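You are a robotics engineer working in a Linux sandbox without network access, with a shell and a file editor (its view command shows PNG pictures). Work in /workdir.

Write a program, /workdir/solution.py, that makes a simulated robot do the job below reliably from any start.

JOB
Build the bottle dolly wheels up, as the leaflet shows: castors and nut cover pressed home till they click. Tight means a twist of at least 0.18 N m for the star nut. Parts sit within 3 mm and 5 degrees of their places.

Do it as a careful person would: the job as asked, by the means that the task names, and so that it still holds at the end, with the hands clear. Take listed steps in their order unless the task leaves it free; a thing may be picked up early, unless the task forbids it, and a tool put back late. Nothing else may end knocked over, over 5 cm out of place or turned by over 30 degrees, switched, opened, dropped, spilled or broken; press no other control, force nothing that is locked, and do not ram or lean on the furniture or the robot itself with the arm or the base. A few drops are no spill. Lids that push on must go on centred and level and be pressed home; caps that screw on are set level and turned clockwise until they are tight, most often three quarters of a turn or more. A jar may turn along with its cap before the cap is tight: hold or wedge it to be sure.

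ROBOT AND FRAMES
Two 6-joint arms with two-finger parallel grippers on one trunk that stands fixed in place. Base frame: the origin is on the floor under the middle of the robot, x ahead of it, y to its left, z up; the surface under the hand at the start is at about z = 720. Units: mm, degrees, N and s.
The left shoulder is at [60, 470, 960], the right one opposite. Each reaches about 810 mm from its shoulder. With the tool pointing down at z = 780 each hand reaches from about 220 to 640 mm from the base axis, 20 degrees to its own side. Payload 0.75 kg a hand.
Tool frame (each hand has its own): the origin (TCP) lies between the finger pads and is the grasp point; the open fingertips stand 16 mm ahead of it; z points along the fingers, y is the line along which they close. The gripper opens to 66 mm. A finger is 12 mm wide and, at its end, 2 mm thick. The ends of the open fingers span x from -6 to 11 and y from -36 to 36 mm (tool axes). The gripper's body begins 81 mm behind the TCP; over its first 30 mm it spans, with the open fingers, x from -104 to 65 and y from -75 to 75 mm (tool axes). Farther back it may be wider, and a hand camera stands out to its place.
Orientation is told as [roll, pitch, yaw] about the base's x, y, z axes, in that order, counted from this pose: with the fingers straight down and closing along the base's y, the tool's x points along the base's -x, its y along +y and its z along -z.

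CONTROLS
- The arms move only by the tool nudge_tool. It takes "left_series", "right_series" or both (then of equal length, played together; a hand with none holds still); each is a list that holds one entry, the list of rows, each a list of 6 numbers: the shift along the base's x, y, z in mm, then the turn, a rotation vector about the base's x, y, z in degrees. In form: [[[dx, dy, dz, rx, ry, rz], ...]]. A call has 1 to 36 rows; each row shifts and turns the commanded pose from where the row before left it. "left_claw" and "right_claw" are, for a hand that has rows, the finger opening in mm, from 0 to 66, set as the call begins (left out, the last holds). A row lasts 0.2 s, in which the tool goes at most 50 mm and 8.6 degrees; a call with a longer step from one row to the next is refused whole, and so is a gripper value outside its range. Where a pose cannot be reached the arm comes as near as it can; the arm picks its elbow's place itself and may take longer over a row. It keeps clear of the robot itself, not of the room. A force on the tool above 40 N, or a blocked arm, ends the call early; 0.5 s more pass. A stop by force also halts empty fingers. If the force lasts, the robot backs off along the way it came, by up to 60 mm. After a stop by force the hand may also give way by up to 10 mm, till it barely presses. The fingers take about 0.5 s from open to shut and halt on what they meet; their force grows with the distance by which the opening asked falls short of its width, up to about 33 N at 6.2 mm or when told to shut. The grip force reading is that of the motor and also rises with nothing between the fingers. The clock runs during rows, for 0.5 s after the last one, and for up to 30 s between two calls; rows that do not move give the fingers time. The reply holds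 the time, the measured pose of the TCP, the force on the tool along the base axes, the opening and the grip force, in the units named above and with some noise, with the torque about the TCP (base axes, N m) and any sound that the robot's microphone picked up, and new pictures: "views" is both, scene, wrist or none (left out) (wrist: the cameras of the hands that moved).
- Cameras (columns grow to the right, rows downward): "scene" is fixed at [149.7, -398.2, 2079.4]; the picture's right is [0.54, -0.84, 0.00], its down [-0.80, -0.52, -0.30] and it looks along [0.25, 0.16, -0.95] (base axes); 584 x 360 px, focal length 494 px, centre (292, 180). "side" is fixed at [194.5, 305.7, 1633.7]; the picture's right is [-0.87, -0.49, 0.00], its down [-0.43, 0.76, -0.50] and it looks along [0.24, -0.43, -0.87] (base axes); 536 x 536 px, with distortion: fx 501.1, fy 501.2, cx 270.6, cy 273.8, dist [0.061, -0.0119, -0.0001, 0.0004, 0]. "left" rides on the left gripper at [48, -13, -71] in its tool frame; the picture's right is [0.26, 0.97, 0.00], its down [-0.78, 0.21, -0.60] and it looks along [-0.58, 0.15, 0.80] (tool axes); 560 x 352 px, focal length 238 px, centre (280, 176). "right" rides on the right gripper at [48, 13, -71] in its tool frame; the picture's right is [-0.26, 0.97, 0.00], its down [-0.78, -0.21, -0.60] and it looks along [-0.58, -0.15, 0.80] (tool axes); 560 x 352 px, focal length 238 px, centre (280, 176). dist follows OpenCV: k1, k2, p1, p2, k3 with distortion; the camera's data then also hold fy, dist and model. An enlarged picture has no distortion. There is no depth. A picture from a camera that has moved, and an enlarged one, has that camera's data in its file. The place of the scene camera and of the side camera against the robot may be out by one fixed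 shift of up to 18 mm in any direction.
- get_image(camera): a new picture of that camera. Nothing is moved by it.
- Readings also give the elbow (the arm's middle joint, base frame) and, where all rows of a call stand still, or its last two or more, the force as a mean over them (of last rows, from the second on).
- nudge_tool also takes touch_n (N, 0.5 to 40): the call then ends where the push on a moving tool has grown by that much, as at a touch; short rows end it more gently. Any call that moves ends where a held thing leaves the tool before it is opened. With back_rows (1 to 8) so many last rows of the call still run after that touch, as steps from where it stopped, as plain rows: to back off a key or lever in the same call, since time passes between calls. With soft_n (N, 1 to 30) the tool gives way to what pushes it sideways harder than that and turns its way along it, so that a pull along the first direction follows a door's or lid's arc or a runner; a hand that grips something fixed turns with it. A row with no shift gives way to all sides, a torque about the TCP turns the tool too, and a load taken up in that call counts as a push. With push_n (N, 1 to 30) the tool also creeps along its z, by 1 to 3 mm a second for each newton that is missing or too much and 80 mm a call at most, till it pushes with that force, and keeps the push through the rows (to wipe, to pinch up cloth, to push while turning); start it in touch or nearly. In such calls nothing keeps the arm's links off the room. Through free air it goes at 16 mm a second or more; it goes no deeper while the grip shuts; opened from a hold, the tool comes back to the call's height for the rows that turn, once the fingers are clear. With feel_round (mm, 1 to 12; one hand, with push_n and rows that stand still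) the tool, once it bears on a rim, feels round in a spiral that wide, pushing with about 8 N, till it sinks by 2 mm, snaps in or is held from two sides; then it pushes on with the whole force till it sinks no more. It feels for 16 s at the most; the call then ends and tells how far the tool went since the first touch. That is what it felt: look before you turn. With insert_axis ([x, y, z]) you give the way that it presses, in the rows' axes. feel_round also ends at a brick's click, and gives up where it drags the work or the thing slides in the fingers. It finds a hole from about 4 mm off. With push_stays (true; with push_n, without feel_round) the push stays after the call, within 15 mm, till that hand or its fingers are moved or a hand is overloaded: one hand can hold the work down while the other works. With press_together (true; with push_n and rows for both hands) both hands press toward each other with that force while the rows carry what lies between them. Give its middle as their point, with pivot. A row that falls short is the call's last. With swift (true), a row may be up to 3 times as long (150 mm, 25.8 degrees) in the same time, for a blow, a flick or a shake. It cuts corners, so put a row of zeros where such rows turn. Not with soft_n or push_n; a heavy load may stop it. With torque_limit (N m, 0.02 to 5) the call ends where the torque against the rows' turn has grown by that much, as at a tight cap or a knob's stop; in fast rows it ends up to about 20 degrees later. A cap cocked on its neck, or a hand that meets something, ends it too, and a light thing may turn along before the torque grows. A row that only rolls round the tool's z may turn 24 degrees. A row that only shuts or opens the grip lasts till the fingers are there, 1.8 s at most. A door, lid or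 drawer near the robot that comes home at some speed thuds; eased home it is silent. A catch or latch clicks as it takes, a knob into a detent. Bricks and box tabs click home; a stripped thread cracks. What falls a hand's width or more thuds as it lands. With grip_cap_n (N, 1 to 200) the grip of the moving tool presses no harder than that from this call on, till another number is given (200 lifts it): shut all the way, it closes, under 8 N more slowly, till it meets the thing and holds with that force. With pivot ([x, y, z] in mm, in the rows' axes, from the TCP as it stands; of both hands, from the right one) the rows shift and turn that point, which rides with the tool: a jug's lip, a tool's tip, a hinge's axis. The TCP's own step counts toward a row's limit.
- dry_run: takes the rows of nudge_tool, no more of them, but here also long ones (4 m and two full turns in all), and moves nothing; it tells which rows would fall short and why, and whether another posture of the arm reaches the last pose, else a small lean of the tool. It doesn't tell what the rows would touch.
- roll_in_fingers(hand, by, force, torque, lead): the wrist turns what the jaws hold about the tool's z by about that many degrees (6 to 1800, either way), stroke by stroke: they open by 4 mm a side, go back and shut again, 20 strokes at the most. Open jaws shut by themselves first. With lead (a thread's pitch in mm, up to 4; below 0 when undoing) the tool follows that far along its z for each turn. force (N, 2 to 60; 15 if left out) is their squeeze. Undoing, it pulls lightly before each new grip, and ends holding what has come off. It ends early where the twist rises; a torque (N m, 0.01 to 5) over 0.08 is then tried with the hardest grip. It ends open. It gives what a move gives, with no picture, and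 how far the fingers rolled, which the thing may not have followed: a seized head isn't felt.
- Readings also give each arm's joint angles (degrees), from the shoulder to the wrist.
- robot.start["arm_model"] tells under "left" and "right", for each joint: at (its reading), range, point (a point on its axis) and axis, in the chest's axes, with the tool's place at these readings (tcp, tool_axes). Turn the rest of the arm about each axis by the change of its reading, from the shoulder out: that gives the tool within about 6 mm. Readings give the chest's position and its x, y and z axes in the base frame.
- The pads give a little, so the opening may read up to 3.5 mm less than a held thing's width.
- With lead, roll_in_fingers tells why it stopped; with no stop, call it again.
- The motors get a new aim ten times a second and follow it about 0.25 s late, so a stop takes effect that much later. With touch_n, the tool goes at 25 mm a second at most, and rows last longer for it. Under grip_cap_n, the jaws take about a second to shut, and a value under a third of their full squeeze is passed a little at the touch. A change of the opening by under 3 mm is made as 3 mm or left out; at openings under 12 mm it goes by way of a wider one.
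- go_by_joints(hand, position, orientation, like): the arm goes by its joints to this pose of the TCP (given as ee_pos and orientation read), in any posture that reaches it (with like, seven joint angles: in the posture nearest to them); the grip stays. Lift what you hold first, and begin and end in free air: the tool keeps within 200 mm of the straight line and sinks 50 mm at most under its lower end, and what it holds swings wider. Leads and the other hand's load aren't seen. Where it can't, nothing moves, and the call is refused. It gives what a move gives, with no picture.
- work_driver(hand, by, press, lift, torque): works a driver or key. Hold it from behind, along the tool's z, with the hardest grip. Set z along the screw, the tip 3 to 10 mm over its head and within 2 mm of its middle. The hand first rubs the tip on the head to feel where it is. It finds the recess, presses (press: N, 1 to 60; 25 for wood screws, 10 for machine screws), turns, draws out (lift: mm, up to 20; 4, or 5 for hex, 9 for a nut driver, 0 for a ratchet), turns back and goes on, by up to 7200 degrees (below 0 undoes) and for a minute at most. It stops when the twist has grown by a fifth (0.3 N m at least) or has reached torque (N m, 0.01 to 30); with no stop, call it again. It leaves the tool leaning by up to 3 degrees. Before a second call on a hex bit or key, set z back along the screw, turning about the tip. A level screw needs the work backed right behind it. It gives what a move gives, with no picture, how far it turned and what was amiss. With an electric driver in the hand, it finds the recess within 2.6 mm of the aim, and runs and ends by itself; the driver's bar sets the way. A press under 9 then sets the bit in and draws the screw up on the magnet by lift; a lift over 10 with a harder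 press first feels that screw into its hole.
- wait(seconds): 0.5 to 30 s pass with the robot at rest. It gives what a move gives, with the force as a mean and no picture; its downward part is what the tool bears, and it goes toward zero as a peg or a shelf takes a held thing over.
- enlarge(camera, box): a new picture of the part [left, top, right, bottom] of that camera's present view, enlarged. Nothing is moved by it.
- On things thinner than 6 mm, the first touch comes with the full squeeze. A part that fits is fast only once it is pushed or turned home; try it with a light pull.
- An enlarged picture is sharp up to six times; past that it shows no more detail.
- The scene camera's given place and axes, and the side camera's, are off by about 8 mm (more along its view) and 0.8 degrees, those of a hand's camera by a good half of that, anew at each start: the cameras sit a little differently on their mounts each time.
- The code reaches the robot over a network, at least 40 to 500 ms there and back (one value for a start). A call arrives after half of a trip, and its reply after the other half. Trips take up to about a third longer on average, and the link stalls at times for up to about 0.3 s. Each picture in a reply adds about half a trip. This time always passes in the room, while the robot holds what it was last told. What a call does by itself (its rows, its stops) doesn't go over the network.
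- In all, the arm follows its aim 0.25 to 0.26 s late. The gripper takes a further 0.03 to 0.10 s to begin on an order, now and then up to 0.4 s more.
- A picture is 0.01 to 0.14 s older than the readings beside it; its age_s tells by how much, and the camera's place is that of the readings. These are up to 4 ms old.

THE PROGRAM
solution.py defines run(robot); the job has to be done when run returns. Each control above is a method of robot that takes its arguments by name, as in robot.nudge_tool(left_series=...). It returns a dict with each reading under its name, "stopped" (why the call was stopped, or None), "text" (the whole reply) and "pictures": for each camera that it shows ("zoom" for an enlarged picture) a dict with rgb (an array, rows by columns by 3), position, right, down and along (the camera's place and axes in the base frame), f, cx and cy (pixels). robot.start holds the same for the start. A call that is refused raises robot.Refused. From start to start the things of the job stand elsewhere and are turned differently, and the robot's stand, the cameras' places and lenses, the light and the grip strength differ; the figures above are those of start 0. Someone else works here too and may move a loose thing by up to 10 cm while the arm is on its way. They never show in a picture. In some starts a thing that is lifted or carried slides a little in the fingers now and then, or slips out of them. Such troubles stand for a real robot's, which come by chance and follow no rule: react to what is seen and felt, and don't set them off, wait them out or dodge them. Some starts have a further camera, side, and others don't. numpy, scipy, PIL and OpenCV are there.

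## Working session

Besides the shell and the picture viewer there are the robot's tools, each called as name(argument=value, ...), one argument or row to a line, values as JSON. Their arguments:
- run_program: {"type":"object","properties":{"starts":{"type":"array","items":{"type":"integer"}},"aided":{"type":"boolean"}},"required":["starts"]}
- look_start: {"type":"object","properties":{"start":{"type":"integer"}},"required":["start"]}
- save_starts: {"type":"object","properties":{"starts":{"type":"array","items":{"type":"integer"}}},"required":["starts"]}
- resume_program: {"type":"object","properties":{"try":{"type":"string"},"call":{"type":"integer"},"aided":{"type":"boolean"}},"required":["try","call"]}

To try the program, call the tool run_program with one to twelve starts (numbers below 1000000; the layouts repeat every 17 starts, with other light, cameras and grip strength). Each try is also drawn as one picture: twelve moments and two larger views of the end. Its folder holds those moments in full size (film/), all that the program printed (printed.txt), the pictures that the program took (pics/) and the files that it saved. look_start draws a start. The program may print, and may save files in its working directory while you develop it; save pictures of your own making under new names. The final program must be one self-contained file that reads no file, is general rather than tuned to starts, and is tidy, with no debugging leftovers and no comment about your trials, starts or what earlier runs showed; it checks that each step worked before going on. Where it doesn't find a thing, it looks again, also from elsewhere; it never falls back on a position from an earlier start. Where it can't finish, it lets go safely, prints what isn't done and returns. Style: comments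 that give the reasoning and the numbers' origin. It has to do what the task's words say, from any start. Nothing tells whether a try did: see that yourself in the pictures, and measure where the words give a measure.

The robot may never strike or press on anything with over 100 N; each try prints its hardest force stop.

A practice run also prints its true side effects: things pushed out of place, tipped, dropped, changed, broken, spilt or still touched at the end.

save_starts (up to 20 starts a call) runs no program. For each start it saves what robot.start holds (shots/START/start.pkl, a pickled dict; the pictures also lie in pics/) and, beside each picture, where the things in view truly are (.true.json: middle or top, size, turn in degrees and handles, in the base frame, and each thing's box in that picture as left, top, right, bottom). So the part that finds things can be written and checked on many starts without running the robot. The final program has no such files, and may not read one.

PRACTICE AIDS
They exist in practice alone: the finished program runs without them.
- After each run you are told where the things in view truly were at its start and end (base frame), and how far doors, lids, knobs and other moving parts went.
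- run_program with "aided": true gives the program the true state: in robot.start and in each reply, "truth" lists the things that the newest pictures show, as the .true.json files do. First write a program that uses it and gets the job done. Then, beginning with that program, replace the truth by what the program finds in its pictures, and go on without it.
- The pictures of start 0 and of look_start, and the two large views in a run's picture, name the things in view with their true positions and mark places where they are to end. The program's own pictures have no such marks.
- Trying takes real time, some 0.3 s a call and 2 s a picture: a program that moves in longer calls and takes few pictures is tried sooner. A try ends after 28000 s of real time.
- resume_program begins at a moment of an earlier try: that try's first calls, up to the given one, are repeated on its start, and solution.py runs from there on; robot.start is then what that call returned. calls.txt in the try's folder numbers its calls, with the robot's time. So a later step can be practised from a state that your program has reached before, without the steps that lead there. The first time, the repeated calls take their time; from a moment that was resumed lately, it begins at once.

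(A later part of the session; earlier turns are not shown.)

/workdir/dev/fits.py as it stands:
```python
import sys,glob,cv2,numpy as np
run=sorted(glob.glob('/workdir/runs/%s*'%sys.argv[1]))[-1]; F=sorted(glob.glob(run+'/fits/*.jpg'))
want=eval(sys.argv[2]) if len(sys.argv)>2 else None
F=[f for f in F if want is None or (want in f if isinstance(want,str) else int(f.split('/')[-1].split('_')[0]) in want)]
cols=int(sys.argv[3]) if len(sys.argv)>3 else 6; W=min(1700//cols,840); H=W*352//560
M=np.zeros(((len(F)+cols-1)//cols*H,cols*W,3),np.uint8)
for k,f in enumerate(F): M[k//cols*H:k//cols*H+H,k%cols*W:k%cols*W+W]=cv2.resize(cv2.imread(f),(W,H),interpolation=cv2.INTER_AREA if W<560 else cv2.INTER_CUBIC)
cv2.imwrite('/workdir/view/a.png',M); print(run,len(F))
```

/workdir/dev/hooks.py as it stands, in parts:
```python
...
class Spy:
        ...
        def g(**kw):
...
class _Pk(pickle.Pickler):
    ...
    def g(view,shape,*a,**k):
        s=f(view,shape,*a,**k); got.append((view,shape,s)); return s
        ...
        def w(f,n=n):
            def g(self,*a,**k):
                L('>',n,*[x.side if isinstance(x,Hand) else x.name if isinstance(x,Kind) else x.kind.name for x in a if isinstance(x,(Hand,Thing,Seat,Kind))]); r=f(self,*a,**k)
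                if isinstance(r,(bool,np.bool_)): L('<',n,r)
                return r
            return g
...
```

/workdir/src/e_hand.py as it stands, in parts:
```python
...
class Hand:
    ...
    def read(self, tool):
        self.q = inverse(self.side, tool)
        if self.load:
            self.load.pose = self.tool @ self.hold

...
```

```bash
cd /workdir; python3 dev/fits.py 055_start148 '[469,470,474,476]' 2; cat src/i_handle.py
```

```text
/workdir/runs/055_start148 4


# ---------------------------------------------------------------------------------------------
# Picking up and putting down.
# ---------------------------------------------------------------------------------------------

class Grips:
    """Ways to hold a part: the tool's poses in the part's frame and what each costs, with the
    part's width between the fingers and their opening on the way there. Flat faces can only slide
    and turn between the pads."""

    def __init__(self, girth, opening, choices, flat=False):
        self.girth, self.opening, self.flat = girth, opening, flat
        self.tools, self.costs = (np.array(column) for column in zip(*choices))

    def bite(self):
        """The space that the fingertips sweep as they close."""
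        return Shape([(box((-6, 6), (-self.opening / 2, self.opening / 2), (8, 16)), 'dark')], spacing=1.0)

    def only(self, choices):
        return Grips(self.girth, self.opening, choices, self.flat)


def backed(tool, distance):
    return tool @ pose([0, 0, -distance])


def from_above(point, turn, lean=0, roll=0):
    """With lean below 0 the fingers point away from the camera's side."""
    return pose(point, rz(turn) @ ry(lean) @ rx(roll) @ DOWN_AXES)


def by_the_middle(heights, turns, leans, rolls=(0,)):
    """Grips with the fingertips, which stand 16 mm ahead of the tool's point, at the first of these
    heights or, for want of room, at a later one."""
    return [(backed(from_above((0, 0, height + 5 + abs(lean) / 14), turn, lean, roll), 11),
             (lean / 15) ** 2 + (roll / 6) ** 2 + 1.5 * k)
            for k, height in enumerate(heights) for turn in turns for lean in leans for roll in rolls]


BY_STUD = Grips(13, 40, by_the_middle((30,), range(0, 360, 15), range(-40, 41, 8)))
BY_BOSS = Grips(37.4, 56, by_the_middle((6,), range(0, 360, 15), range(-30, 31, 6)))
BY_FLANGE = Grips(45, 60, by_the_middle((2, 5, 7.5), range(0, 360, 12), range(-48, 49, 6), (0, -8, 8)))
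UPRIGHT = Grips(45, 62, by_the_middle((1,), range(0, 360, 5), (0,)))
BY_RIM = Grips(28, 42, by_the_middle((2, 4.5), range(0, 360, 15), range(-36, 37, 6)))
BY_SIDES = Grips(30, 44, [(from_above((x, 0, 23), 180, lean), (lean / 20) ** 2 + (x + 5) / 30)
                          for x in (-5, 7, 20) for lean in range(-30, 11, 5)], flat=True)
BY_WAIST = Grips(30, 44, [(from_above((0, 0, 23), turn, lean), (lean / 20) ** 2)
                          for turn in (0, 180) for lean in range(-30, 31, 10)])
# Leaning across an arm holds it by its edges, which will do for carrying it.
ANYHOW = Grips(30, 48, [(from_above((x, 0, 23 + 0.3 * abs(roll)), turn, lean, roll),
                         (lean / 25) ** 2 + (roll / 10) ** 2 + abs(x) / 25)
                        for x in (-25, 0, 25) for turn in (0, 180) for lean in range(-40, 41, 10)
                        for roll in range(-36, 37, 6)])
# The wheel is on the far side from the camera, which would else see nothing of the fork.
BY_EARS = Grips(27.8, 48, [(from_above((4, 0, 43), 0, lean), (lean / 15) ** 2) for lean in range(-25, 26, 5)],
                flat=True)
# The gripper leans away from the wheel, if at all, to leave room there for the other hand.
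BY_STEM = Grips(11, 28, [(pose((0, 0, 5), rz(around) @ ry(90)) @ backed(from_above((0, 0, 0), turn, side * lean), short),
                          (lean / 20) ** 2 + (short - 5) / 5)
                         for around in range(0, 360, 10) for turn, side in ((0, 1), (180, -1))
                         for lean in (0, 15, 30) for short in (5, 9, 12)])
# These only do for carrying a fallen castor: on the ears, on the fork's edges and across the wheel.
ROUGH = [Grips(27.8, 40, [(pose(point, ry(around)) @ backed(from_above((0, 0, 0), turn), short), (short - 5) / 6)
                          for point in ((3, 0, 36), AXLE) for around in range(-135, 136, 15)
                          for turn in (0, 180) for short in (5, 11)]),
         Grips(25.8, 38, [(pose((0.8, 0, 25), rx(side * 90) @ ry(around)) @ backed(from_above((0, 0, 0), turn, lean), short),
                           (short - 10) / 5 + (around / 20) ** 2)
                          for side in (1, -1) for around in (-20, 0, 20) for turn in (90, 270)
                          for lean in range(-45, 46, 15) for short in (10, 16, 22)]),
         Grips(40, 51, [(pose(AXLE, rx(side * 90)) @ backed(from_above((0, 0, 0), turn + aside, lean, roll), short),
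                         1 + (short - 10) / 4 + (roll / 15) ** 2 + (aside / 60) ** 2)
                        for side in (1, -1) for turn in (90, 270) for aside in range(-60, 61, 15)
                        for lean in range(-45, 46, 15) for roll in (-12, 0, 12) for short in (10, 14)])]
# For pressing with the fingertips, which stand TIP_GAP over the part: on the cover's top, and astride
# the wheel so that it cannot roll away.
TIP_GAP = 5.0
ON_TOP = {COVER: Grips(14, 14, [(from_above((0, 0, 26 + TIP_GAP), turn), 0) for turn in range(0, 360, 15)]),
          CASTOR: Grips(18, 18, [(from_above((AXLE[0], 0, 86 + TIP_GAP), turn), 0) for turn in (90, 270)])}


class Handler(Surveyor):
    def clear_at(self, hand, tool, openings, ignore=(), extra=()):
        """The room for the gripper at a pose and on its way in."""
        obstacles = self.obstacles(hand, ignore) + list(extra)
        return min(self.gap(hand.fingers(backed(tool, back), opening) + hand.body(hand.joints(backed(tool, back))),
                            obstacles, 6) for back, opening in itertools.product((0, 15, 35), openings))

    def choose(self, hand, thing, grips, targets=None):
        """The best of these grips on a thing with which it can be taken to one of the targets
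        (poses for the thing), as (cost, tool in the thing's frame); None if there is none."""
        tools = thing.pose @ grips.tools
        costs = (grips.costs + hand.strain(tools) + hand.strain(backed(tools, 55))
                 + 0.1 * travel_time(hand.joints(tools), hand.q) + (angle_between(tools[:, :3, 2], -UP) / 45) ** 4)
        # A quick test against the table and the robot's deck spares most of the full ones.
        body = np.vstack([place(at, thinned(shape.skin, 150)) for shape, at in hand.fingers(pose(), grips.opening) + [(PALM, pose())]])
        points = body @ np.swapaxes(tools[:, :3, :3], 1, 2) + tools[:, None, :3, 3]
        inside = [((points > solid.min(0)) & (points < solid.max(0))).all(2) for solid in ROBOT_DECK.corners]
        costs[np.any(inside + [points[..., 2] < TABLE], (0, 2))] = np.inf
        for failed in thing.failed:
            costs += 3 * np.exp(-np.sum((grips.tools - failed) ** 2 * [4, 4, 4, 0.01], (1, 2)))
        if targets is not None:
            ends = np.array(targets)[None] @ grips.tools[:, None]
            later = (hand.strain(ends) + hand.strain(shifted(ends, 50 * UP))
                     + 0.1 * travel_time(hand.joints(ends), hand.joints(tools)[:, None]))
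            costs = costs + later.min(1)
        obstacles, best = self.obstacles(hand), None
        trays = [(tray.shape, tray.pose) for tray in self.all(TRAY) + self.all(RACK)]
        for k in cheapest(costs, 400):
            if best and costs[k] > best[0]:
                break
            # A tray's thin rim must not get between the fingers, which would take the tray along.
            room = self.gap([(grips.bite, tools[k])], trays, 4)
            if room <= 1 or self.gap(hand.fingers(tools[k], grips.opening) + [(PALM, tools[k])], obstacles, 2) <= 1:
                continue
            room = min(room, self.clear_at(hand, tools[k], [grips.opening]),
                       self.clear_at(hand, tools[k], [grips.girth], [thing]))
            cost = costs[k] + (4 - min(room, 4)) ** 2 / 3
            if room > 1 and (best is None or cost < best[0]) and (targets is None or any(
                    self.clear_at(hand, ends[k, j], [grips.girth + 12], [thing]) > 1 for j in cheapest(later[k], 6))):
                best = cost, grips.tools[k]
        return best

    def usable(self, hand, thing, grips):
        """Those of the grips that a hand can take on a thing as it lies, if any, with their costs there."""
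        choices = [self.choose(hand, thing, grips.only([one])) for one in zip(grips.tools, grips.costs)]
        choices = [choice for choice in choices if choice]
        return grips.only([(tool, cost - min(c for c, _ in choices)) for cost, tool in choices]) if choices else grips

    def reach_for(self, hand, thing, grips, grip):
        """Brings the open fingers round a thing, after a last look at it from just before."""
        skin = place(inv(grip), thing.shape.skin)
        mouth = max(20 - skin[(np.abs(skin[:, :2]) < [14, 40]).all(1), 2].min(), 3)
        self.go(hand, hand.joints(backed(thing.pose @ grip, max(55, mouth + 10))), 2, grips.opening)
        before = thing.pose
        if not self.locate(hand, thing):
            raise Lost(thing)
        if np.linalg.norm(offset(thing.pose, before, grip[:3, 3]) / [8, 8, 8, 8, 8, 8]) > 1:
            raise Setback(f'the {thing.kind.name} was not where it had been')
        tool, hand.clicked = thing.pose @ grip, False
        step = hand.line_up(tool, tool[:3, 2], mouth, within=1.0)
        free = hand.force
        hand.check(hand.shift(step))
        miss = tool[:3, 3] - hand.tool[:3, 3]
        if np.linalg.norm(miss) > 4.5 and (free - hand.force) @ tool[:3, 2] < 4:  # only friction held it back
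            hand.check(hand.shift(miss))
            miss = tool[:3, 3] - hand.tool[:3, 3]
        if np.linalg.norm(miss) > 6:
            hand.shift(-tool[:3, 2] * mouth)
            raise Setback(f'the fingers did not get round the {thing.kind.name}')
        if miss @ tool[:3, 2] > 1:
            hand.check(hand.shift(tool[:3, 2] * (miss @ tool[:3, 2])))

    def close_on(self, hand, thing, grips, grip):
        hold = inv(hand.tool) @ thing.pose
        hand.grip(0)
        if not -5 < hand.width - grips.girth < 6:
            hand.grip(grips.opening)
            hand.shift(-hand.tool[:3, 2] * 40)
            raise Setback(f'the fingers did not get hold of the {thing.kind.name}')
        hand.load, hand.girth, hand.grips, hand.meant = thing, hand.width, grips, grip
        hand.hold = hand.squared(hold)

    def measure_hold(self, hand):
        """Finds how the load sits in the fingers, which shift it as they close and may let it slide.
        As it must be there, a lower bar will do: the dark parts show few edges from so near, and
        glare may hide the colour."""
        thing, picture, flat = hand.load, hand.picture(hand.load.surround(6)), hand.grips.flat
        hold = hand.squared(hand.hold) if flat else hand.hold
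        doubt = np.kron(np.eye(2), hand.tool[:3, :3]) * ((4, 0.7, 4, 1, 5, 0.8) if flat else (3, 3, 3, 4, 4, 4))
        slips = [[np.zeros(6)], np.vstack([np.eye(6), -np.eye(6)])[::2] * [7, 7, 7, 12, 12, 12]]
        best, spread = Sighting(thing.pose), doubt @ doubt.T
        for steps in slips:
            guesses, capture = [hand.tool @ moved(hold, step, inv(hold)[:3, 3]) for step in steps], 4
            if hand.grips is BY_EARS:
                guesses, capture = [castor_from_behind(picture, guesses, spread)], 0
            best = max(best, self.examine(picture, thing.shape, guesses, spread, thing, capture),
                       key=lambda sighting: sighting.score - 0.02 * (sighting is not best))
            if best.edges > 0.66 or steps is not slips[0] and best.edges > 0.58:
                break
        found = best.edges + max(best.colour, 0.5) / 4 > 0.68
        if found:
            thing.pose, hand.hold = best.pose, inv(hand.tool) @ best.pose
        return found

    def grasp(self, hand, things, grips, targets=None):
        """Looks at whichever of the things is the easiest to take to one of the targets, and shuts
        the fingers on it."""
        for thing in things[:1] if len(things) == 1 else self.by_ease(hand, things, grips, targets):
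            if not self.inspect(hand, thing):
                raise Lost(thing)
            choice = self.choose(hand, thing, grips, targets)
            if choice:
                thing.source = thing.pose
                thing.failed.append(choice[1])
                self.reach_for(hand, thing, grips, choice[1])
                self.close_on(hand, thing, grips, choice[1])
                thing.failed.clear()
                return
        raise NoGrip(f'the {hand.side} hand finds no grip on the {things[0].kind.name}')

    def by_ease(self, hand, things, grips, targets):
        choices = [(self.choose(hand, thing, grips, targets), thing) for thing in things]
        return [thing for _, thing in sorted((c for c in choices if c[0]), key=lambda c: c[0][0] - 9 * c[1].stray)]

    def lift(self, hand, height=40):
        """Lifts the load straight up, and then if need be out from under the robot's deck."""
        start = hand.tool
        ends = [hand.joints(shifted(start, (ahead, 0, height))) for ahead in (0, 20, 40)]
        deck = [self.gap([(hand.load.shape, hand.tool_at(q) @ hand.hold)], [(ROBOT_DECK, pose())], 12) for q in ends]
        hand.follow(hand.straight(shifted(start, min(height, 24) * UP), 8) + [ends[np.argmax(deck)]], pace=10, rest=1)
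        self.measure_hold(hand)

    def let_go(self, hand, back=45):
        before = hand.tool
        hand.relax()
        if hand.load in self.things and np.linalg.norm((hand.tool - before)[:3, 3]) > 10:
            raise Setback(f'the {hand.load.kind.name} has come off its support')
        opening, hand.load = hand.girth + 16, None
        hand.grip(opening)
        hand.follow(hand.straight(backed(hand.tool, back), 10), pace=15, rest=1)

    def meeting(self, giver, taker, grips):
        """Where the giver should hold its load, and by which of the grips the taker should get it
        there. Both hands point down as far as they can, and keep low in case it falls."""
        aloft = pose(2 * TABLE * UP)  # whether the fingers miss each other does not depend on where they meet
        holding = giver.fingers(aloft @ inv(giver.hold)) + [(PALM, aloft @ inv(giver.hold))]
        rooms = np.array([self.gap(taker.fingers(tool, grips.opening) + taker.fingers(tool, grips.girth) + [(PALM, tool)],
                                   holding, 4) for tool in aloft @ grips.tools])
        fares = grips.costs + np.where(rooms > 0.5, (4 - rooms) ** 2 / 3, np.inf)
        places = box(range(270, 480, 50), range(-160, 161, 40), range(810, 980, 40))
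        turns, options = Rotation.random(4000, random_state=0).as_matrix(), []
        for j in cheapest(fares, 3):
            pointing = np.array([inv(giver.hold)[:3, 2], grips.tools[j, :3, 2]])
            poses = pose(places[:, None], turns[((turns @ pointing.T)[:, 2] < -0.35).all(1)]).reshape(-1, 4, 4)
            tools, takes = poses @ inv(giver.hold), poses @ grips.tools[j]
            costs = (fares[j] + (poses[:, 2, 3] - TABLE) / 120 + giver.strain(tools) + giver.strain(backed(tools, 45))
                     + taker.strain(takes) + taker.strain(backed(takes, 80)))
            options += [(costs[k], giver.joints(tools[k]), takes[k], grips.tools[j]) for k in cheapest(costs, 400)]
        for _, q, take, grip in sorted(options, key=lambda option: option[0]):
            if (self.room(giver, q) >= ROOM and self.room(taker, taker.joints(take), grips.opening) >= ROOM
                    and self.clear_at(taker, take, [grips.opening], [giver.load], giver.body(q)) > 4):
                return q, grip
        raise Setback('the hands cannot meet')

    def hand_over(self, giver, grips, target):
        """Passes the load to the other hand, by one of the grips with which that gets to the target."""
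        taker, thing, ends = self.other(giver), giver.load, target @ grips.tools
        later = 2 * (taker.strain(ends) + taker.strain(shifted(ends, 50 * UP)))
        for _ in range(3):
            self.park(taker)
            posture, grip = self.meeting(giver, taker, grips.only(zip(grips.tools, grips.costs + later)))
            self.go(giver, posture, 2)
            # The arms may disagree by some mm up here, so the taker goes by its own looks.
            self.go(taker, taker.joints(backed(thing.pose @ grip, 75)), 2, grips.opening)
            if not self.locate(taker, thing):
                giver.grip(0)
                giver.check(True)
                raise Setback(f'the {thing.kind.name} is not to be seen in the {giver.side} hand')
            take = thing.pose @ grip  # it may hang so that the hands have to meet otherwise
            if (max(taker.strain(take), taker.strain(backed(take, 75))) < 1.2
                    and self.clear_at(taker, take, [grips.opening], [thing]) > 0):
                break
        self.reach_for(taker, thing, grips, grip)
        self.close_on(taker, thing, grips, grip)
        giver.load = None
        self.let_go(giver)
        self.park(giver)

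    def put_down(self, hand, targets):
        """Sets the load on the table or a tray, at the handiest of the targets."""
        thing, tools = hand.load, np.reshape(targets, (-1, 4, 4)) @ inv(hand.hold)
        costs = hand.strain(tools) + hand.strain(shifted(tools, 40 * UP)) + 0.1 * travel_time(hand.joints(tools), hand.q)
        best = next((k for k in cheapest(costs, 40) if self.clear_at(hand, tools[k], [hand.girth + 12]) > -2), None)
        if best is None:
            raise Setback(f'there is no room to put down the {thing.kind.name}')
        self.go(hand, hand.joints(shifted(tools[best], 30 * UP)))
        hand.check(hand.shift(hand.line_up(shifted(tools[best], -3 * UP), -UP, 9, within=2.0), pace=3))
        self.let_go(hand)
        thing.pose = pose([*thing.pose[:2, 3], targets[best][2, 3]], targets[best][:3, :3])

    def drag(self, hand, thing, grips):
        """With the fingertips on its top, draws a thing out of a corner to where it can be gripped."""
        start, tips, options = thing.pose, ON_TOP[thing.kind], []
        for step in prism(circle(18, step=30)[1:], 0, 0)[:12]:
            thing.pose = shifted(start, step)
            options += [(choice[0], tuple(step)) for choice in [self.choose(hand, thing, grips)] if choice]
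        thing.pose = start
        choice = self.choose(hand, thing, tips)
        if not options or not choice:
            raise NoGrip(f'the {thing.kind.name} cannot be got at')
        self.reach_for(hand, thing, tips, choice[1])
        hand.shift(-TIP_GAP * UP, pace=2.5)
        tool, step = hand.tool, np.array(min(options)[1])
        hand.check(hand.press([shifted(tool, share * step) for share in (0, 0.5, 1)], 6, pace=3))
        thing.pose = shifted(thing.pose, (hand.tool - tool)[:3, 3] * [1, 1, 0])
        hand.relax()
        hand.follow(hand.straight(backed(hand.tool, 40), 10), pace=15, rest=1)

    def pick_up(self, hand, things, grips, targets=None):
        """Picks up one of the things, unless the hand holds one already."""
        if not hand.load:
            self.park(self.other(hand))
            self.grasp(hand, things, grips, targets)
            self.lift(hand)

    def move(self, hand, things, grips, targets):
        self.pick_up(hand, things, grips, targets)
        self.put_down(hand, targets)
```

View /workdir/view/a.png

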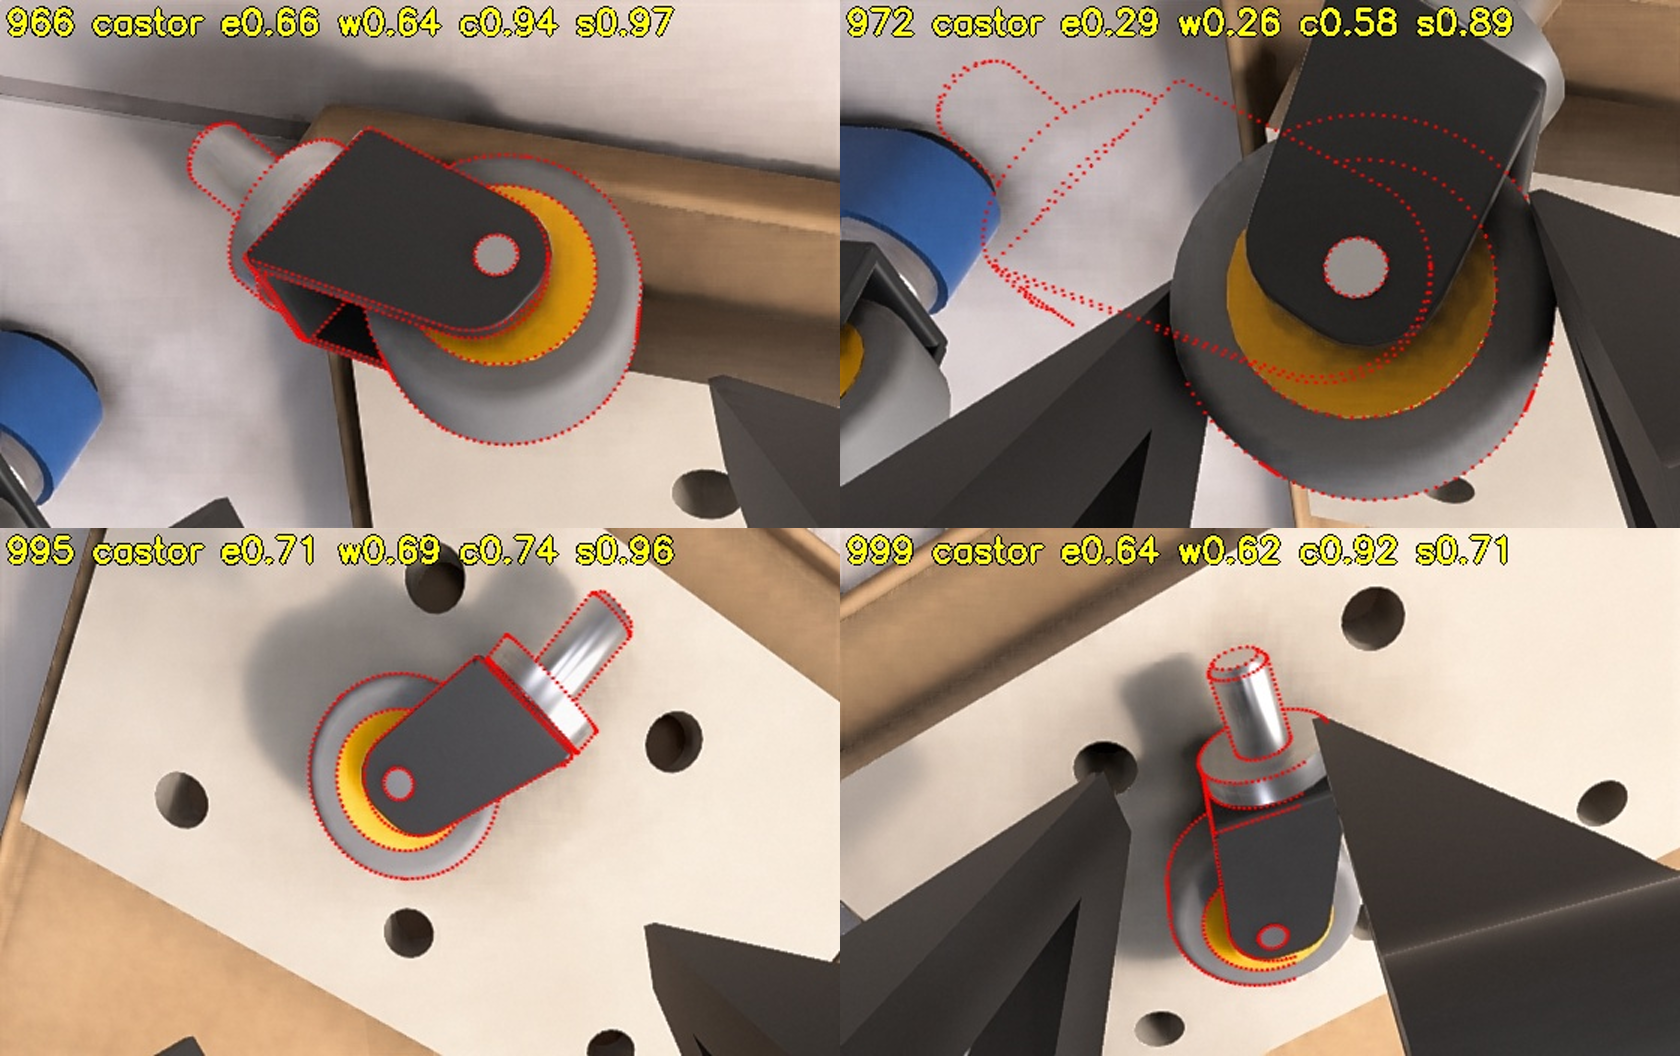

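```bash
cd /workdir; cat src/e_hand.py; cat src/g_look.py
```

```text
# ---------------------------------------------------------------------------------------------
# The arms. Link lengths and joint ranges are those of robot.start["arm_model"].
# ---------------------------------------------------------------------------------------------

SHOULDERS = {'left': np.array([60.0, 470.0, 960.0]), 'right': np.array([60.0, -470.0, 960.0])}
UPPER_ARM, FOREARM_LENGTH, HAND_LENGTH = np.array([60.0, 0.0, 300.0]), 300.0, 199.7
# The ranges less a margin, which also keeps the elbow and the wrist from standing straight.
LOWEST, HIGHEST = np.array([-120, -45, 26, -150, 14, -171]), np.array([120, 67, 150, 150, 120, 171])
# How far each joint trails its aim because of friction, as measured in free air.
PLAY = np.array([0.22, 0.6, 0.45, 0.14, 0.12, 0.3])
STIFFNESS = np.array([60, 265, 227, 10, 37, 10])  # N m per radian


class Setback(Exception):
    """A step did not work; it may be worth another attempt."""


class NoGrip(Setback):
    """A hand cannot get at a thing as it lies."""


class Lost(Setback):
    """A thing has left the fingers, or is not to be seen near its last place."""

    def __init__(self, thing):
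        super().__init__(f'lost track of the {thing.kind.name}')
        self.thing = thing


def forearm(side, q):
    """The forearm's pose, with its origin at the wrist."""
    upper = rz(q[..., 0]) @ ry(q[..., 1])
    lower = upper @ ry(q[..., 2])
    return pose(SHOULDERS[side] + upper @ UPPER_ARM + lower[..., 2] * FOREARM_LENGTH, lower)


def forward(side, q):
    wrist = pose(axes=rz(q[..., 3]) @ ry(q[..., 4]) @ rz(q[..., 5]))
    return forearm(side, q) @ wrist @ pose([0, 0, HAND_LENGTH])


def inverse(side, t):
    """The joint angles, elbow up and wrist bent down, for tool poses. Where a pose is too far,
    the elbow comes out straight, which is outside its range."""
    w = t[..., :3, 3] - t[..., :3, 2] * HAND_LENGTH - SHOULDERS[side]
    upper, kink = np.linalg.norm(UPPER_ARM), np.arctan2(UPPER_ARM[0], UPPER_ARM[2])
    cosine = (np.sum(w * w, -1) - upper ** 2 - FOREARM_LENGTH ** 2) / (2 * upper * FOREARM_LENGTH)
    bend = np.arccos(np.clip(cosine, -1, 1))
    pitch = (np.arctan2(np.hypot(w[..., 0], w[..., 1]), w[..., 2])
             - np.arctan2(FOREARM_LENGTH * np.sin(bend), upper + FOREARM_LENGTH * np.cos(bend)))
    a, b, c = heading(w), np.degrees(pitch - kink), np.degrees(bend + kink)
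    m = np.swapaxes(rz(a) @ ry(b + c), -1, -2) @ t[..., :3, :3]
    return np.stack([a, b, c, heading(m[..., 2]), np.degrees(np.arccos(np.clip(m[..., 2, 2], -1, 1))),
                     heading(m[..., 2, :] * [-1, 1, 1])], -1)


def sag(q):
    """How far its own weight bends the shoulder and the elbow, as measured in free air."""
    upper, lower = np.sin(np.radians([q[1] + 11, q[1] + q[2]]))
    return np.array([0, 0.9 * upper + 0.42 * lower, 0.47 * lower, 0, 0, 0])


def bend(side, q, force):
    """How far beyond a posture the joints must aim for the tool to push with a force there."""
    levers = (forward(side, q + 0.01 * np.eye(6)) - forward(side, q))[:, :3, 3] / np.radians(0.01)
    return np.degrees(levers @ force / 1000 / STIFFNESS)


def strain(q):
    """A cost for postures near the ends of the joints' ranges; infinite beyond them."""
    room = np.minimum(q - LOWEST, HIGHEST - q) / [10, 8, 16, 30, 20, 12]
    return np.where((room > 0).all(-1), np.sum(np.clip(1 - room, 0, 1) ** 2, -1), np.inf)


class Hand:
    """One arm. q is what its joints read; the true angles are q + offsets, and base is a
    shift that makes it agree with the other arm. aim is the posture that its motors were last
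    given, from which the next rows are counted."""

    def __init__(self, robot, side):
        self.robot, self.side = robot, side
        self.offsets, self.base, self.calibrated = np.zeros(6), np.zeros(3), False
        # The thing in the fingers, its pose in the tool's frame and its width between them; the
        # sort of grip, and the one that was meant.
        self.load, self.hold, self.girth, self.grips, self.meant = None, None, 0.0, None, None
        self.clicked = False  # whether a click was heard since it last reached for a thing
        self.lens, self.bias, self.pairs = dict(robot.start['pictures'][side]), np.zeros(3), []
        self.take(robot.start)
        self.reconcile(camera_pose(self.lens))
        self.mount = self.given_mount  # the camera's true pose in the tool's frame
        self.aim, self.opening = self.q - sag(self.q), self.width

    def take(self, reply):
        """Takes over the readings of a reply."""
        axes = Rotation.from_euler('xyz', reply[self.side + '_orientation'], degrees=True).as_matrix()
        self.reading = pose(reply[self.side + '_ee_pos'], axes @ DOWN_AXES)
        self.read(shifted(self.reading, self.bias))
        self.width = reply[self.side + '_grip_width']
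        self.force = np.array(reply[self.side + '_wrist_force'])
        self.moment = np.array(reply[self.side + '_moment'])
        self.stopped = reply.get('stopped')
        self.clicked |= bool(re.search('heard:.*(snap|click)', reply.get('text', '')))

    def read(self, tool):
        self.q = inverse(self.side, tool)
        if self.load:
            self.load.pose = self.tool @ self.hold

    def reconcile(self, camera):
        """The readings and the camera's data tell the tool's place up to 1.5 mm apart, by a fixed and
        level bias. Pairs of both, with the hand turned in several ways, tell that bias from the
        camera's given place on the gripper."""
        self.pairs.append((self.reading[:3, :3], inv(self.reading) @ camera))
        turns, mounts = (np.array(column) for column in zip(*self.pairs))
        terms = np.vstack([np.c_[turn.T, np.eye(3)] for turn in turns] + [np.diag([0.1, 0.1, 1, 0, 0, 0])])
        self.bias, at = np.split(np.linalg.lstsq(terms, np.r_[mounts[:, :3, 3].ravel(), np.zeros(6)], rcond=None)[0], 2)
        self.given_mount = pose(at, Rotation.from_matrix(mounts[:, :3, :3]).mean().as_matrix())

    @property
    def tool(self):
        return self.tool_at(self.q)

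    def tool_at(self, q):
        return shifted(forward(self.side, q + self.offsets), self.base)

    def joints(self, tool):
        return inverse(self.side, shifted(tool, -self.base)) - self.offsets

    def strain(self, tool):
        q = self.joints(tool)
        return np.where(q[..., 2] + self.offsets[2] > 22, strain(q), np.inf)

    def play(self, aims, rest=0, opening=None, **options):
        """Sends the motors through these aims, then holds still for some rows. Returns whether
        all rows ran."""
        poses = forward(self.side, np.array([self.aim, *aims]))
        rows = [np.round(offset(b, a, np.zeros(3)), 4).tolist() for a, b in zip(poses, poses[1:])]
        rows += [[0.0] * 6] * rest
        if opening is not None:
            self.opening = options[self.side + '_claw'] = float(np.clip(opening, 0, 66))
        for first in range(0, len(rows), 36):
            self.take(self.robot.nudge_tool(**{self.side + '_series': [rows[first:first + 36]]}, **options))
            if self.stopped:  # the robot then aims at where the hand is
                self.aim = self.q
                return False
        self.aim = np.array([self.aim, *aims])[-1]
        return True

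    def in_rows(self, aims, pace):
        """These aims with as many more between them as keep the rows within pace mm, and within
        the 8.6 degrees that a row may turn."""
        rows = [self.aim]
        for aim in aims:
            last = rows[-1]
            for count in itertools.count(1):
                part = np.linspace(last, aim, count + 1)
                poses = forward(self.side, part)
                turns = Rotation.from_matrix(poses[1:, :3, :3] @ np.swapaxes(poses[:-1, :3, :3], 1, 2))
                if (np.linalg.norm(np.diff(poses[:, :3, 3], axis=0), axis=1).max() <= pace
                        and np.degrees(turns.magnitude().max()) <= min(8.4, 2 + pace / 3)):
                    break
            rows += list(part[1:])
        return rows[1:]

    def follow(self, path, pace=45.0, rest=0, opening=None):
        """Goes through these postures in free air, aiming off by each joint's sag and play."""
        aims, last, lead = [], self.q, np.clip((self.aim + sag(self.q) - self.q) / PLAY, -1, 1)
        for q in path:
            lead = np.clip(lead + (q - last) / 0.15, -1, 1)
            aims.append(q - sag(q) + lead * PLAY)
            last = q
        self.check(self.play(self.in_rows(aims, pace), rest, opening))
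        # In free air the true aim is near the reading, even where the robot could not follow a row.
        self.aim = np.clip(self.aim, *(self.q - sag(self.q) + side * (3 * PLAY + 0.5) for side in (-1, 1)))

    def check(self, completed):
        if self.load and self.width < self.girth - 6:
            thing, self.load = self.load, None
            self.grip(self.girth + 16)
            raise Lost(thing)
        if not completed:
            raise Setback(f'the {self.side} hand was stopped: {self.stopped}')

    def straight(self, tool, step=25.0):
        """The postures along a straight line from here to a pose."""
        change = offset(tool, self.tool, np.zeros(3))
        count = int(max(np.linalg.norm(change[:3]) / step, np.linalg.norm(change[3:]) / 7)) + 1
        return [self.joints(moved(self.tool, change * k / count, np.zeros(3))) for k in range(1, count + 1)]

    def shift(self, *steps, pace=8.0, rest=1, **options):
        """Shifts the aim without turning it. Against something, each mm gives about a newton."""
        poses, at = [], forward(self.side, self.aim)
        for step in steps:
            count = int(np.linalg.norm(step) / pace) + 1
            poses += [shifted(at, np.multiply(step, k / count)) for k in range(1, count + 1)]
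            at = poses[-1]
        return self.play(inverse(self.side, np.array(poses)), rest, **options)

    def relax(self):
        """Aims at where the hand is, so that it neither pushes nor jumps when it lets go."""
        self.play(self.in_rows([self.q - sag(self.q)], 8.0), 1)

    def press(self, tools, push, pace=6.0, **options):
        """Goes through poses at which something holds the tool up, pushing down with a force.
        Aiming the tool deeper would also tilt it, as the shoulder gives more than the wrist; so
        each joint aims ahead by its own share."""
        aims = [q - sag(q) + bend(self.side, q, -push * UP) for q in self.joints(np.array(tools))]
        return self.play(self.in_rows(aims, pace), 2, **options)

    def axes_of_approach(self, tool, way):
        """Sideways, outward from the shoulder, and way itself, bent a little if that spares
        the elbow from dragging."""
        outward = unit(forearm(self.side, self.joints(tool))[:3, 3] - SHOULDERS[self.side])
        if abs(way @ outward) < 0.1:
            way = unit(way - outward * (way @ outward))
        return np.array([unit(np.cross(outward, way)), unit(outward - way * (way @ outward)), way])

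    def run_up(self, aim, axes):
        """Backs straight off and comes up to an aim. The swerve leaves the waist and the elbow free of
        tension, and the straight part takes up the shoulder's play."""
        stops = [shifted(aim, np.dot([swerve, swerve, -back], axes))
                 for back, swerve in ((22, -5), (22, -5), (16, 1.5), (12, 1.5), (8, 0), (4, 0), (0, 0))]
        here = forward(self.side, self.aim)
        clear = shifted(here, -axes[2] * np.clip(12 - axes[2] @ (aim - here)[:3, 3], 0, 12))
        aims = inverse(self.side, np.array([clear] + stops))
        self.check(self.play([*self.in_rows(aims[:2], 25.0), *aims[2:]]))

    def line_up(self, tool, way, distance, point=(0, 0, 0), within=0.5):
        """Gets ready to move a point of the tool into this pose, along way, from a distance.
        Returns the step that then remains.

        Friction lets the hand stop some mm off, and swallows small corrections or even reverses
        them. But the same run-up gives the same miss; so the hand repeats its run-up, aiming off
        by the last miss."""
        axes = self.axes_of_approach(tool, way)
        start = shifted(tool, -axes[2] * distance)
        goal = self.joints(start)
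        lead = np.clip((goal - self.joints(shifted(start, -8 * axes[2]))) / PLAY, -1, 1) * PLAY
        aim, gain = forward(self.side, goal - sag(goal) + lead), 1.0
        for attempt in range(8):
            self.run_up(aim, axes)
            miss = offset(start, self.tool, point)
            if attempt < 2 and np.linalg.norm(miss[3:]) > 0.9:  # turns go in steps of over half a degree
                aim = moved(aim, miss, point)
            elif np.all(np.abs(axes[:2] @ miss[:3]) < np.array([1, 1.8]) * within * (1 + attempt / 6)):
                break
            else:  # run-ups scatter by 0.4 mm, so later misses count for less
                aim, gain = shifted(aim, gain * miss[:3]), max(0.4, 0.6 * gain)
        if abs(axes[2] @ miss[:3]) < 1.5:  # what was learnt here also serves the next moves
            self.aim = self.aim + 0.7 * (self.q - sag(self.q) + lead - self.aim)
        return axes[2] * (axes[2] @ offset(tool, self.tool, point)[:3])

    def grip(self, opening):
        self.play([], 1, opening)

    def squared(self, hold):
        """The pads draw a part into their middle and square it to them."""
        point = self.meant[:3, 3]
        return moved(hold, offset(inv(self.meant), hold, point) * [0, 1, 0, 1, 0, 1], point)

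    def fingers(self, tool=None, opening=None):
        tool, opening = self.tool if tool is None else tool, self.width if opening is None else opening
        return [(finger, tool @ pose([0, side * opening / 2, 0])) for finger, side in zip(FINGERS, (1, -1))]

    def body(self, q):
        return [(PALM, self.tool_at(q)), (FOREARM, shifted(forearm(self.side, q + self.offsets), self.base))]

    def picture(self, points):
        """A picture from this hand's camera, enlarged about these points. Its data tell the
        present pose."""
        data = enlarged(self.robot, self.side, self.lens, self.tool @ self.mount, points)
        if not self.calibrated:
            self.reconcile(camera_pose(data))
        self.read(camera_pose(data) @ inv(self.given_mount))
        return Picture(data, self.tool @ self.mount, self.fingers())


def enlarged(robot, name, lens, camera, points):
    """The part of a camera's view that holds these points. Enlarged pictures are free of
    distortion and stay sharp up to six times."""
    size, v = np.array(lens['rgb'].shape[1::-1], float), place(inv(camera), points)
    pixels = np.clip(v[:, :2] / np.maximum(v[:, 2:], 5) * lens['f'] + [lens['cx'], lens['cy']], 0, size)
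    half = size / 2 * np.clip(np.max(np.ptp(pixels, axis=0) / size), 1 / 6, 1)
    middle = np.clip((pixels.min(0) + pixels.max(0)) / 2, half, size - half)
    reply = robot.enlarge(camera=name, box=np.r_[middle - half, middle + half].round(1).tolist())
    return dict(reply['pictures']['zoom'], white=lens.get('white'))
< truncated lines 289-298 >
...ge(-30, 31, 15)])
# Doubts about a pose, along and about the base's axes: of a thing that may lie anyhow, and of one
# that stands flat.
LOOSE, STANDING = np.array([10, 10, 6, 10, 10, 15.0]), np.array([10, 10, 3, 1, 1, 15.0])
# Squares (x, y, reach) that cover the table as far as the hands can get.
FIELD = [(x, y, 135) for y in (-530, -260, 10, 280) for x in (340, 610)]
# The share of a thing's edges that must be in view to find it, to tell for sure whether it is at a
# known pose, and to follow it from there.
LEAST_SEEN, GOOD_VIEW, GLIMPSE = 0.25, 0.14, 0.008


def convincing(sighting, least_seen=LEAST_SEEN, bar=0.78):
    """Right fits bear out some 75 % of the edges, wrong ones 55 % at the most."""
    return sighting.edges + sighting.colour / 4 > bar and sighting.colour > 0.3 and sighting.seen > least_seen


class Lookout(Bench):
    def __init__(self, robot):
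        super().__init__(robot)
        self.lens = dict(robot.start['pictures']['scene'])
        self.scene = camera_pose(self.lens)

    def overhead(self, points):
        """A picture from the scene camera, enlarged about these points."""
        data = enlarged(self.robot, 'scene', self.lens, self.scene, points)
        hands = [part for hand in (self.left, self.right) for part in hand.body(hand.q) + hand.fingers()]
        return Picture(data, self.scene, hands + [(ROBOT_DECK, pose())])

    def in_the_way(self, picture, centre, radius, subject=None):
        """The known things that may hide some of a ball from the camera, and the other hand."""
        eye = picture.pose[:3, 3]
        farther = max(self.left, self.right, key=lambda hand: np.linalg.norm((hand.tool @ hand.mount)[:3, 3] - eye))
        return [(shape, where) for shape, where in [(t.shape, t.pose) for t in self.things if t is not subject]
                + farther.fingers() + farther.body(farther.q) + [(ROBOT_DECK, pose())]
                if np.linalg.norm(np.cross(place(where, shape.centre) - centre, unit(eye - centre))) < shape.radius + radius]

    def vacant(self, shape, where, subject=None):
        """Whether a shape could be there, without being in the table or in a known thing."""
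        core = place(where, thinned(shape.skin - 2 * shape.skin_normals, 200))
        near = [t for t in self.things if t is not subject and t.kind not in (TRAY, RACK)
                and np.linalg.norm(t.centre - place(where, shape.centre)) < t.shape.radius + shape.radius]
        return (core[:, 2].min() > TABLE - 6
                and all(np.mean(t.shape.depth(place(inv(t.pose), core)) > 0) < 0.15 for t in near))

    def explained(self, picture, point):
        """Whether what the picture shows at a point is a known part, before or behind it."""
        eye = picture.pose[:3, 3]
        beyond = point + 60 * unit(point - eye)
        return any(t.shape.hides(place(inv(t.pose), eye), place(inv(t.pose), [beyond]))[0]
                   for t in self.things if t.kind not in (TRAY, RACK))

    def examine(self, picture, shape, guesses, spread, subject=None, capture=4.0, free=False, least_seen=LEAST_SEEN):
        """The best fit from some guessed poses; with free, of those clear of all other things."""
        def best_of(starts, spread, best):
            for where in starts:
                view = picture.behind(self.in_the_way(picture, place(where, shape.centre), shape.radius, subject))
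                sighting = fit(view, shape, where, spread, capture=capture)
                if (sighting.score > best.score and sighting.seen > least_seen
                        and (not free or self.vacant(shape, sighting.pose, subject))):
                    best = sighting
            return best

        found = best_of(guesses, spread, Sighting(pose()))
        if shape is CASTOR.shape and subject not in (self.left.load, self.right.load) and place(found.pose, AXLE)[2] > TABLE + 51:
            # Only an upright castor has its wheel so high. From above the wheel hides the fork, which
            # alone would tell that.
            upright = [pose(place(found.pose, AXLE), rz(heading(found.pose[:3, 1]) + turn)) @ pose(-AXLE) for turn in (-90, 90)]
            upright = best_of(upright, np.minimum(spread, STANDING), Sighting(pose()))
            found = upright if upright.score > found.score - 0.02 else found
        if shape is ARM.shape and free and found.edges > 0.4:
            # Only its ends tell which way round an arm lies, and which way up.
            found = best_of([found.pose @ turned(pose(), 180 * axis, (0, 0, 16.1)) for axis in np.eye(3)], spread, found)
        return found

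    def doubt(self, picture, kind, stances):
        """The scene camera is too far off to tell a thing's height, or a slight tilt."""
        loose = kind is CASTOR or any(s[2, 2] < 0.99 for s in stances)
        distant = [1, 1, 0.1, 1, 1, 1] if loose else [1, 1, 0.1, 0.05, 0.05, 1]
        return (LOOSE if loose else STANDING) * (distant if picture.pose is self.scene else 1)

    def identify(self, picture, thing, reach, stances):
        """Searches round a thing's place for it, in all these stances."""
        shape, spread, guesses = thing.shape, self.doubt(picture, thing.kind, stances), []
        capture = [6, 6, 6, 20, 20, 20 if shape.radius < 50 else 5]  # from how far off a fit gets there
        for _, where in sweep(picture, shape, stances, thing.centre, reach, 3)[:200]:
            apart = (offset(where, guess, shape.centre) for guess in guesses)
            if (len(guesses) < 8 and all(np.linalg.norm(a / capture) > 1 for a in apart)
                    and self.vacant(shape, where, thing)):
                guesses.append(where)
        best = self.examine(picture, shape, guesses, spread, thing, free=True)
        for _ in range(3 * (spread[3] > 1)):  # a fair fit may lie beside a good one
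            if 0.42 < best.edges < 0.68:
                guesses = [moved(best.pose, np.r_[0, 0, 0, turn], shape.centre)
                           for turn in np.vstack([np.eye(3), -np.eye(3)]) * 14]
                best = max(best, self.examine(picture, shape, guesses, spread, thing, free=True),
                           key=lambda s: s.score)
        return best

    def recognise(self, picture, thing, reach, rare):
        """Rare stances come last, as some have so few edges that they fit too easily."""
        best = self.identify(picture, thing, reach, thing.kind.usual)
        if rare and thing.kind.rare and not convincing(best):
            best = max(best, self.identify(picture, thing, reach, thing.kind.rare), key=lambda s: s.score)
        return best

    def spot(self, eye, kind, square, wanted, rare=False):
        """Up to so many new things of a kind in a square (x, y, reach), in pictures from an eye.
        A wide picture only proposes places; a close picture of each decides."""
        centre, reach = np.array([*square[:2], TABLE + 20]), square[2]
        around = reach + kind.shape.radius
        picture = eye(centre + box((-around, around), (-around, around), (0,)))
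        found, tried, stances = [], [], kind.usual + kind.rare * rare
        few = stances if len(stances) < 200 else stances[:24] + stances[24::5]
        for score, where in sweep(picture, kind.shape, few, centre, reach, wanted + 3):
            thing = Thing(kind, where)
            if score < 0.4 or len(found) == wanted or len(tried) == wanted + 4:
                break
            if (thing.centre[0] > 180 and all(np.linalg.norm(thing.centre - t) > 25 for t in tried)
                    and self.vacant(kind.shape, where) and not self.explained(picture, thing.centre)):
                tried.append(thing.centre)
                sighting = self.recognise(eye(thing.surround(30)), thing, 25, rare)
                if convincing(sighting, 0.45):
                    thing.pose = sighting.pose
                    found.append(thing)
                    self.things.append(thing)
        return found

    def locate(self, hand, thing, thorough=False):
        """Corrects a thing's pose from where the hand is, and returns whether it was found. It
        is expected at its last place, but it may have turned, or someone may have moved it by up
        to 10 cm. A small share of something as big as the dolly is enough to follow it."""
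        if thing is self.other(hand).load:
            return self.locate_held(hand, thing)
        kind, picture, guess = thing.kind, hand.picture(thing.surround(15)), thing.at_rest
        spread = LOOSE if thing.tilt > 5 else STANDING
        least_seen = LEAST_SEEN if thing.shape.radius < 80 else 0.08
        best = self.examine(picture, thing.shape, [guess], spread, thing, least_seen=least_seen)
        as_it_lay = [turned(guess, turn * UP, thing.centre) for turn in range(-36, 37, 6)]
        for reach, anyhow in ((20, False), (20, True), (110, True)):
            if convincing(best, least_seen) and not (thorough and reach == 20):
                break
            picture = picture if reach == 20 else hand.picture(thing.surround(reach))
            found = (self.recognise(picture, thing, reach, thorough and reach == 20) if anyhow
                     else self.identify(picture, thing, reach, as_it_lay))
            best = max(best, found, key=lambda s: s.score)
        if convincing(best, least_seen):
            thing.pose = kind.nearest_twin(best.pose, thing.pose)
        return convincing(best, least_seen)

    def locate_held(self, hand, castor):
        """Finds a castor that the other hand holds by its stem. It may have drooped and rolled
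        between the pads, and their own camera sees next to nothing of it."""
        holder, stem = self.other(hand), place(castor.pose, STEM / 3 * UP)
        picture = hand.picture(np.vstack([castor.surround(15) + side * 25 * UP for side in (1, -1)]))
        for droops, rolls in ((range(-20, 21, 10), (0,)), (range(-45, 46, 15), range(-50, 51, 25))):
            guesses = [turned(castor.pose @ pose(axes=rz(roll)), droop * holder.tool[:3, 1], stem)
                       for droop in droops for roll in rolls]
            sighting = self.examine(picture, castor.shape, guesses, (7, 7, 7, 5, 5, 5), castor, 6)
            if convincing(sighting):
                castor.pose, holder.hold = sighting.pose, inv(holder.tool) @ sighting.pose
                return True
        return False

    def locate_neighbours(self, hand, thing, correction):
        """Corrects the poses of what the fingers have to miss when they go for a thing. They may
        need the same correction as the thing itself did."""
        picture = hand.picture(thing.surround(70))
        for other in self.things:
            if other is not thing and other.shape.distance(place(inv(other.pose), [thing.centre]), 70) < 70:
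                tray = other.kind in (TRAY, RACK)
                guesses = [other.at_rest]
                if 2 < np.linalg.norm(correction) < 20:
                    guesses.append(shifted(other.at_rest, correction))
                spread = (4, 4, 1, 0.1, 0.1, 1) if tray else (3,) * 6
                sighting = self.examine(picture, other.shape, guesses, spread, other, least_seen=0.12 if tray else LEAST_SEEN)
                if convincing(sighting) or tray and sighting.edges > 0.5:
                    other.pose = sighting.pose
                if tray:  # its height counts only against the thing, which stands in it or beside it
                    inside = (np.abs(place(inv(other.pose), thing.centre)) < other.shape.hull.max(0))[:2].all()
                    error = place(thing.pose, thing.shape.hull)[:, 2].min() - inside * TRAY_FLOOR - other.pose[2, 3]
                    other.pose = shifted(other.pose, (abs(error) < 7) * error * UP)

    def inspect(self, hand, thing, thorough=False):
        """Goes to look at a thing, if need be from two sides, and returns whether it was found."""
        first, before = None, thing.centre
        for _ in range(2):
            self.view(hand, thing.centre, 60 + 0.7 * thing.shape.radius, first)
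            if self.locate(hand, thing, thorough):
                self.locate_neighbours(hand, thing, (thing.centre - before) * [1, 1, 0])
                return True
            first = hand.q
        return False

    def nearer_hand(self, point):
        return self.left if point[1] > 0 and self.left.calibrated else self.right

    def search(self, kind, wanted, likely):
        """Looks for things of a kind till so many are known: in the likely squares and then all
        over the table, with the scene camera and then with the hands' cameras."""
        everywhere = sorted(FIELD, key=lambda square: np.hypot(*np.subtract(square[:2], likely[0][:2])))
        for squares, by_hand in itertools.product((likely, everywhere), (False, True)):
            for square in squares:
                missing = wanted - len(self.all(kind))
                if missing <= 0:
                    return
                hand = self.nearer_hand(square)
                if by_hand:
                    self.park(self.other(hand))
                    try:
                        self.view(hand, np.array([*square[:2], TABLE]), 300)
                    except Setback:
                        continue
                else:
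                    self.park(self.left, self.right)
                self.spot(hand.picture if by_hand else self.overhead, kind, square, missing, by_hand or squares is everywhere)
        if len(self.all(kind)) < wanted:
            raise Setback(f'a {kind.name} is nowhere in sight')

    def viewpoints(self, hand, point, back):
        """Postures for a look at a point from about back mm ahead of the fingers, the best first:
        steep, unstrained, near at hand, and with nothing in the line of sight."""
        backs = np.repeat([back, 1.5 * back, 2.2 * back], len(VIEW_AXES))
        axes = np.tile(VIEW_AXES, (3, 1, 1))
        # The free view spans 30 degrees, from along the tool's axis to the fingertips.
        aside = hand.mount[0, 3] - np.tan(np.radians(15)) * (backs - hand.mount[2, 3])
        tools = pose(point - backs[:, None] * axes[:, :, 2] - aside[:, None] * axes[:, :, 0], axes)
        postures, eyes = hand.joints(tools), (tools @ hand.mount)[:, :3, 3]
        costs = (hand.strain(tools) + (angle_between(eyes - point, UP) / 25) ** 2
                 + 0.4 * travel_time(postures, hand.q) + 3 * (backs / back - 1))
        for k in cheapest(costs, 300):
            if self.room(hand, postures[k], 66) >= ROOM:
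                yield postures[k]

    def view(self, hand, point, back, unlike=None):
        """Takes a hand where it sees a point, from another side than from the posture unlike."""
        for q in self.viewpoints(hand, point, back):
            if unlike is None or angle_between(*((hand.tool_at(p) @ hand.mount)[:3, 3] - point for p in (q, unlike))) > 20:
                return self.go(hand, q, 2, None if hand.load else 66)
        raise Setback(f'the {hand.side} hand cannot get a view')
```

```bash
cd /workdir; cat > dev/t_trk.py <<'E'
import re,glob,numpy as np
rows=[]
for d in sorted(glob.glob('/workdir/runs/0[45]*_start*')):
    try: L=open(d+'/dev.log').read().split('\n')
    except: continue
    F=[]
    for l in L:
        m=re.match(r'(\d+) fit#(\d+) (t_dolly\d*|t_hub\d*|dolly|hub) e([\d.]+) w([\d.]+) c([\d.]+) s([\d.]+) \[(.*?)\] yaw (\S+)',l)
        if m: F.append((int(m[1]),int(m[2]),m[3],*map(float,m.groups()[3:7]),np.array(m[8].split(),float),float(m[9])))
    for i,f in enumerate(F):
        if f[2].startswith('t_') and f[6]>0.14 and f[3]<0.62:
            nx=next((g for g in F[i+1:] if g[3]>0.64 and g[6]>0.14),None)
            if nx: rows.append((f[3],f[4],f[6],d[-12:],f[0],f[1],np.round(np.linalg.norm((nx[7]-f[7])[:2]),1),round((nx[8]-f[8]+36)%72-36,1),nx[0]-f[0]))
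for r in sorted(rows):
    if 'start148' not in r[3]: print(*r)
E
python3 dev/t_trk.py | head -80
```

```text
(no output)
```

```bash
cd /workdir; ls runs | tail -50 | tr '\n' ' '; sed -i "s/if 'start148' not in r\[3\]: print/print/; s/f\[3\]<0.62/f[3]<0.65/" dev/t_trk.py; python3 dev/t_trk.py | head -70; grep -h 't_dolly' runs/05[125]*/dev.log | awk '{e=substr($4,2);s=substr($7,2); if (s>0.14) h[int(e*20)/20]++} END{for(k in h) print k,h[k]}' | sort -n
```

```text
048_start84 048_start89 048_start94 048_start97 048_start99 049_start68 049_start81 049_start84 049_start87 049_start90 049_start94 050_start89 051_start102 051_start104 051_start105 051_start107 051_start108 051_start109 051_start110 051_start111 051_start112 051_start114 051_start115 051_start117 052_start119 052_start120 052_start122 052_start123 052_start126 052_start127 052_start129 052_start130 052_start132 052_start133 052_start134 052_start135 053_start132 054_start132 055_start136 055_start138 055_start140 055_start141 055_start142 055_start143 055_start145 055_start146 055_start147 055_start148 055_start149 055_start152 0 2698
```

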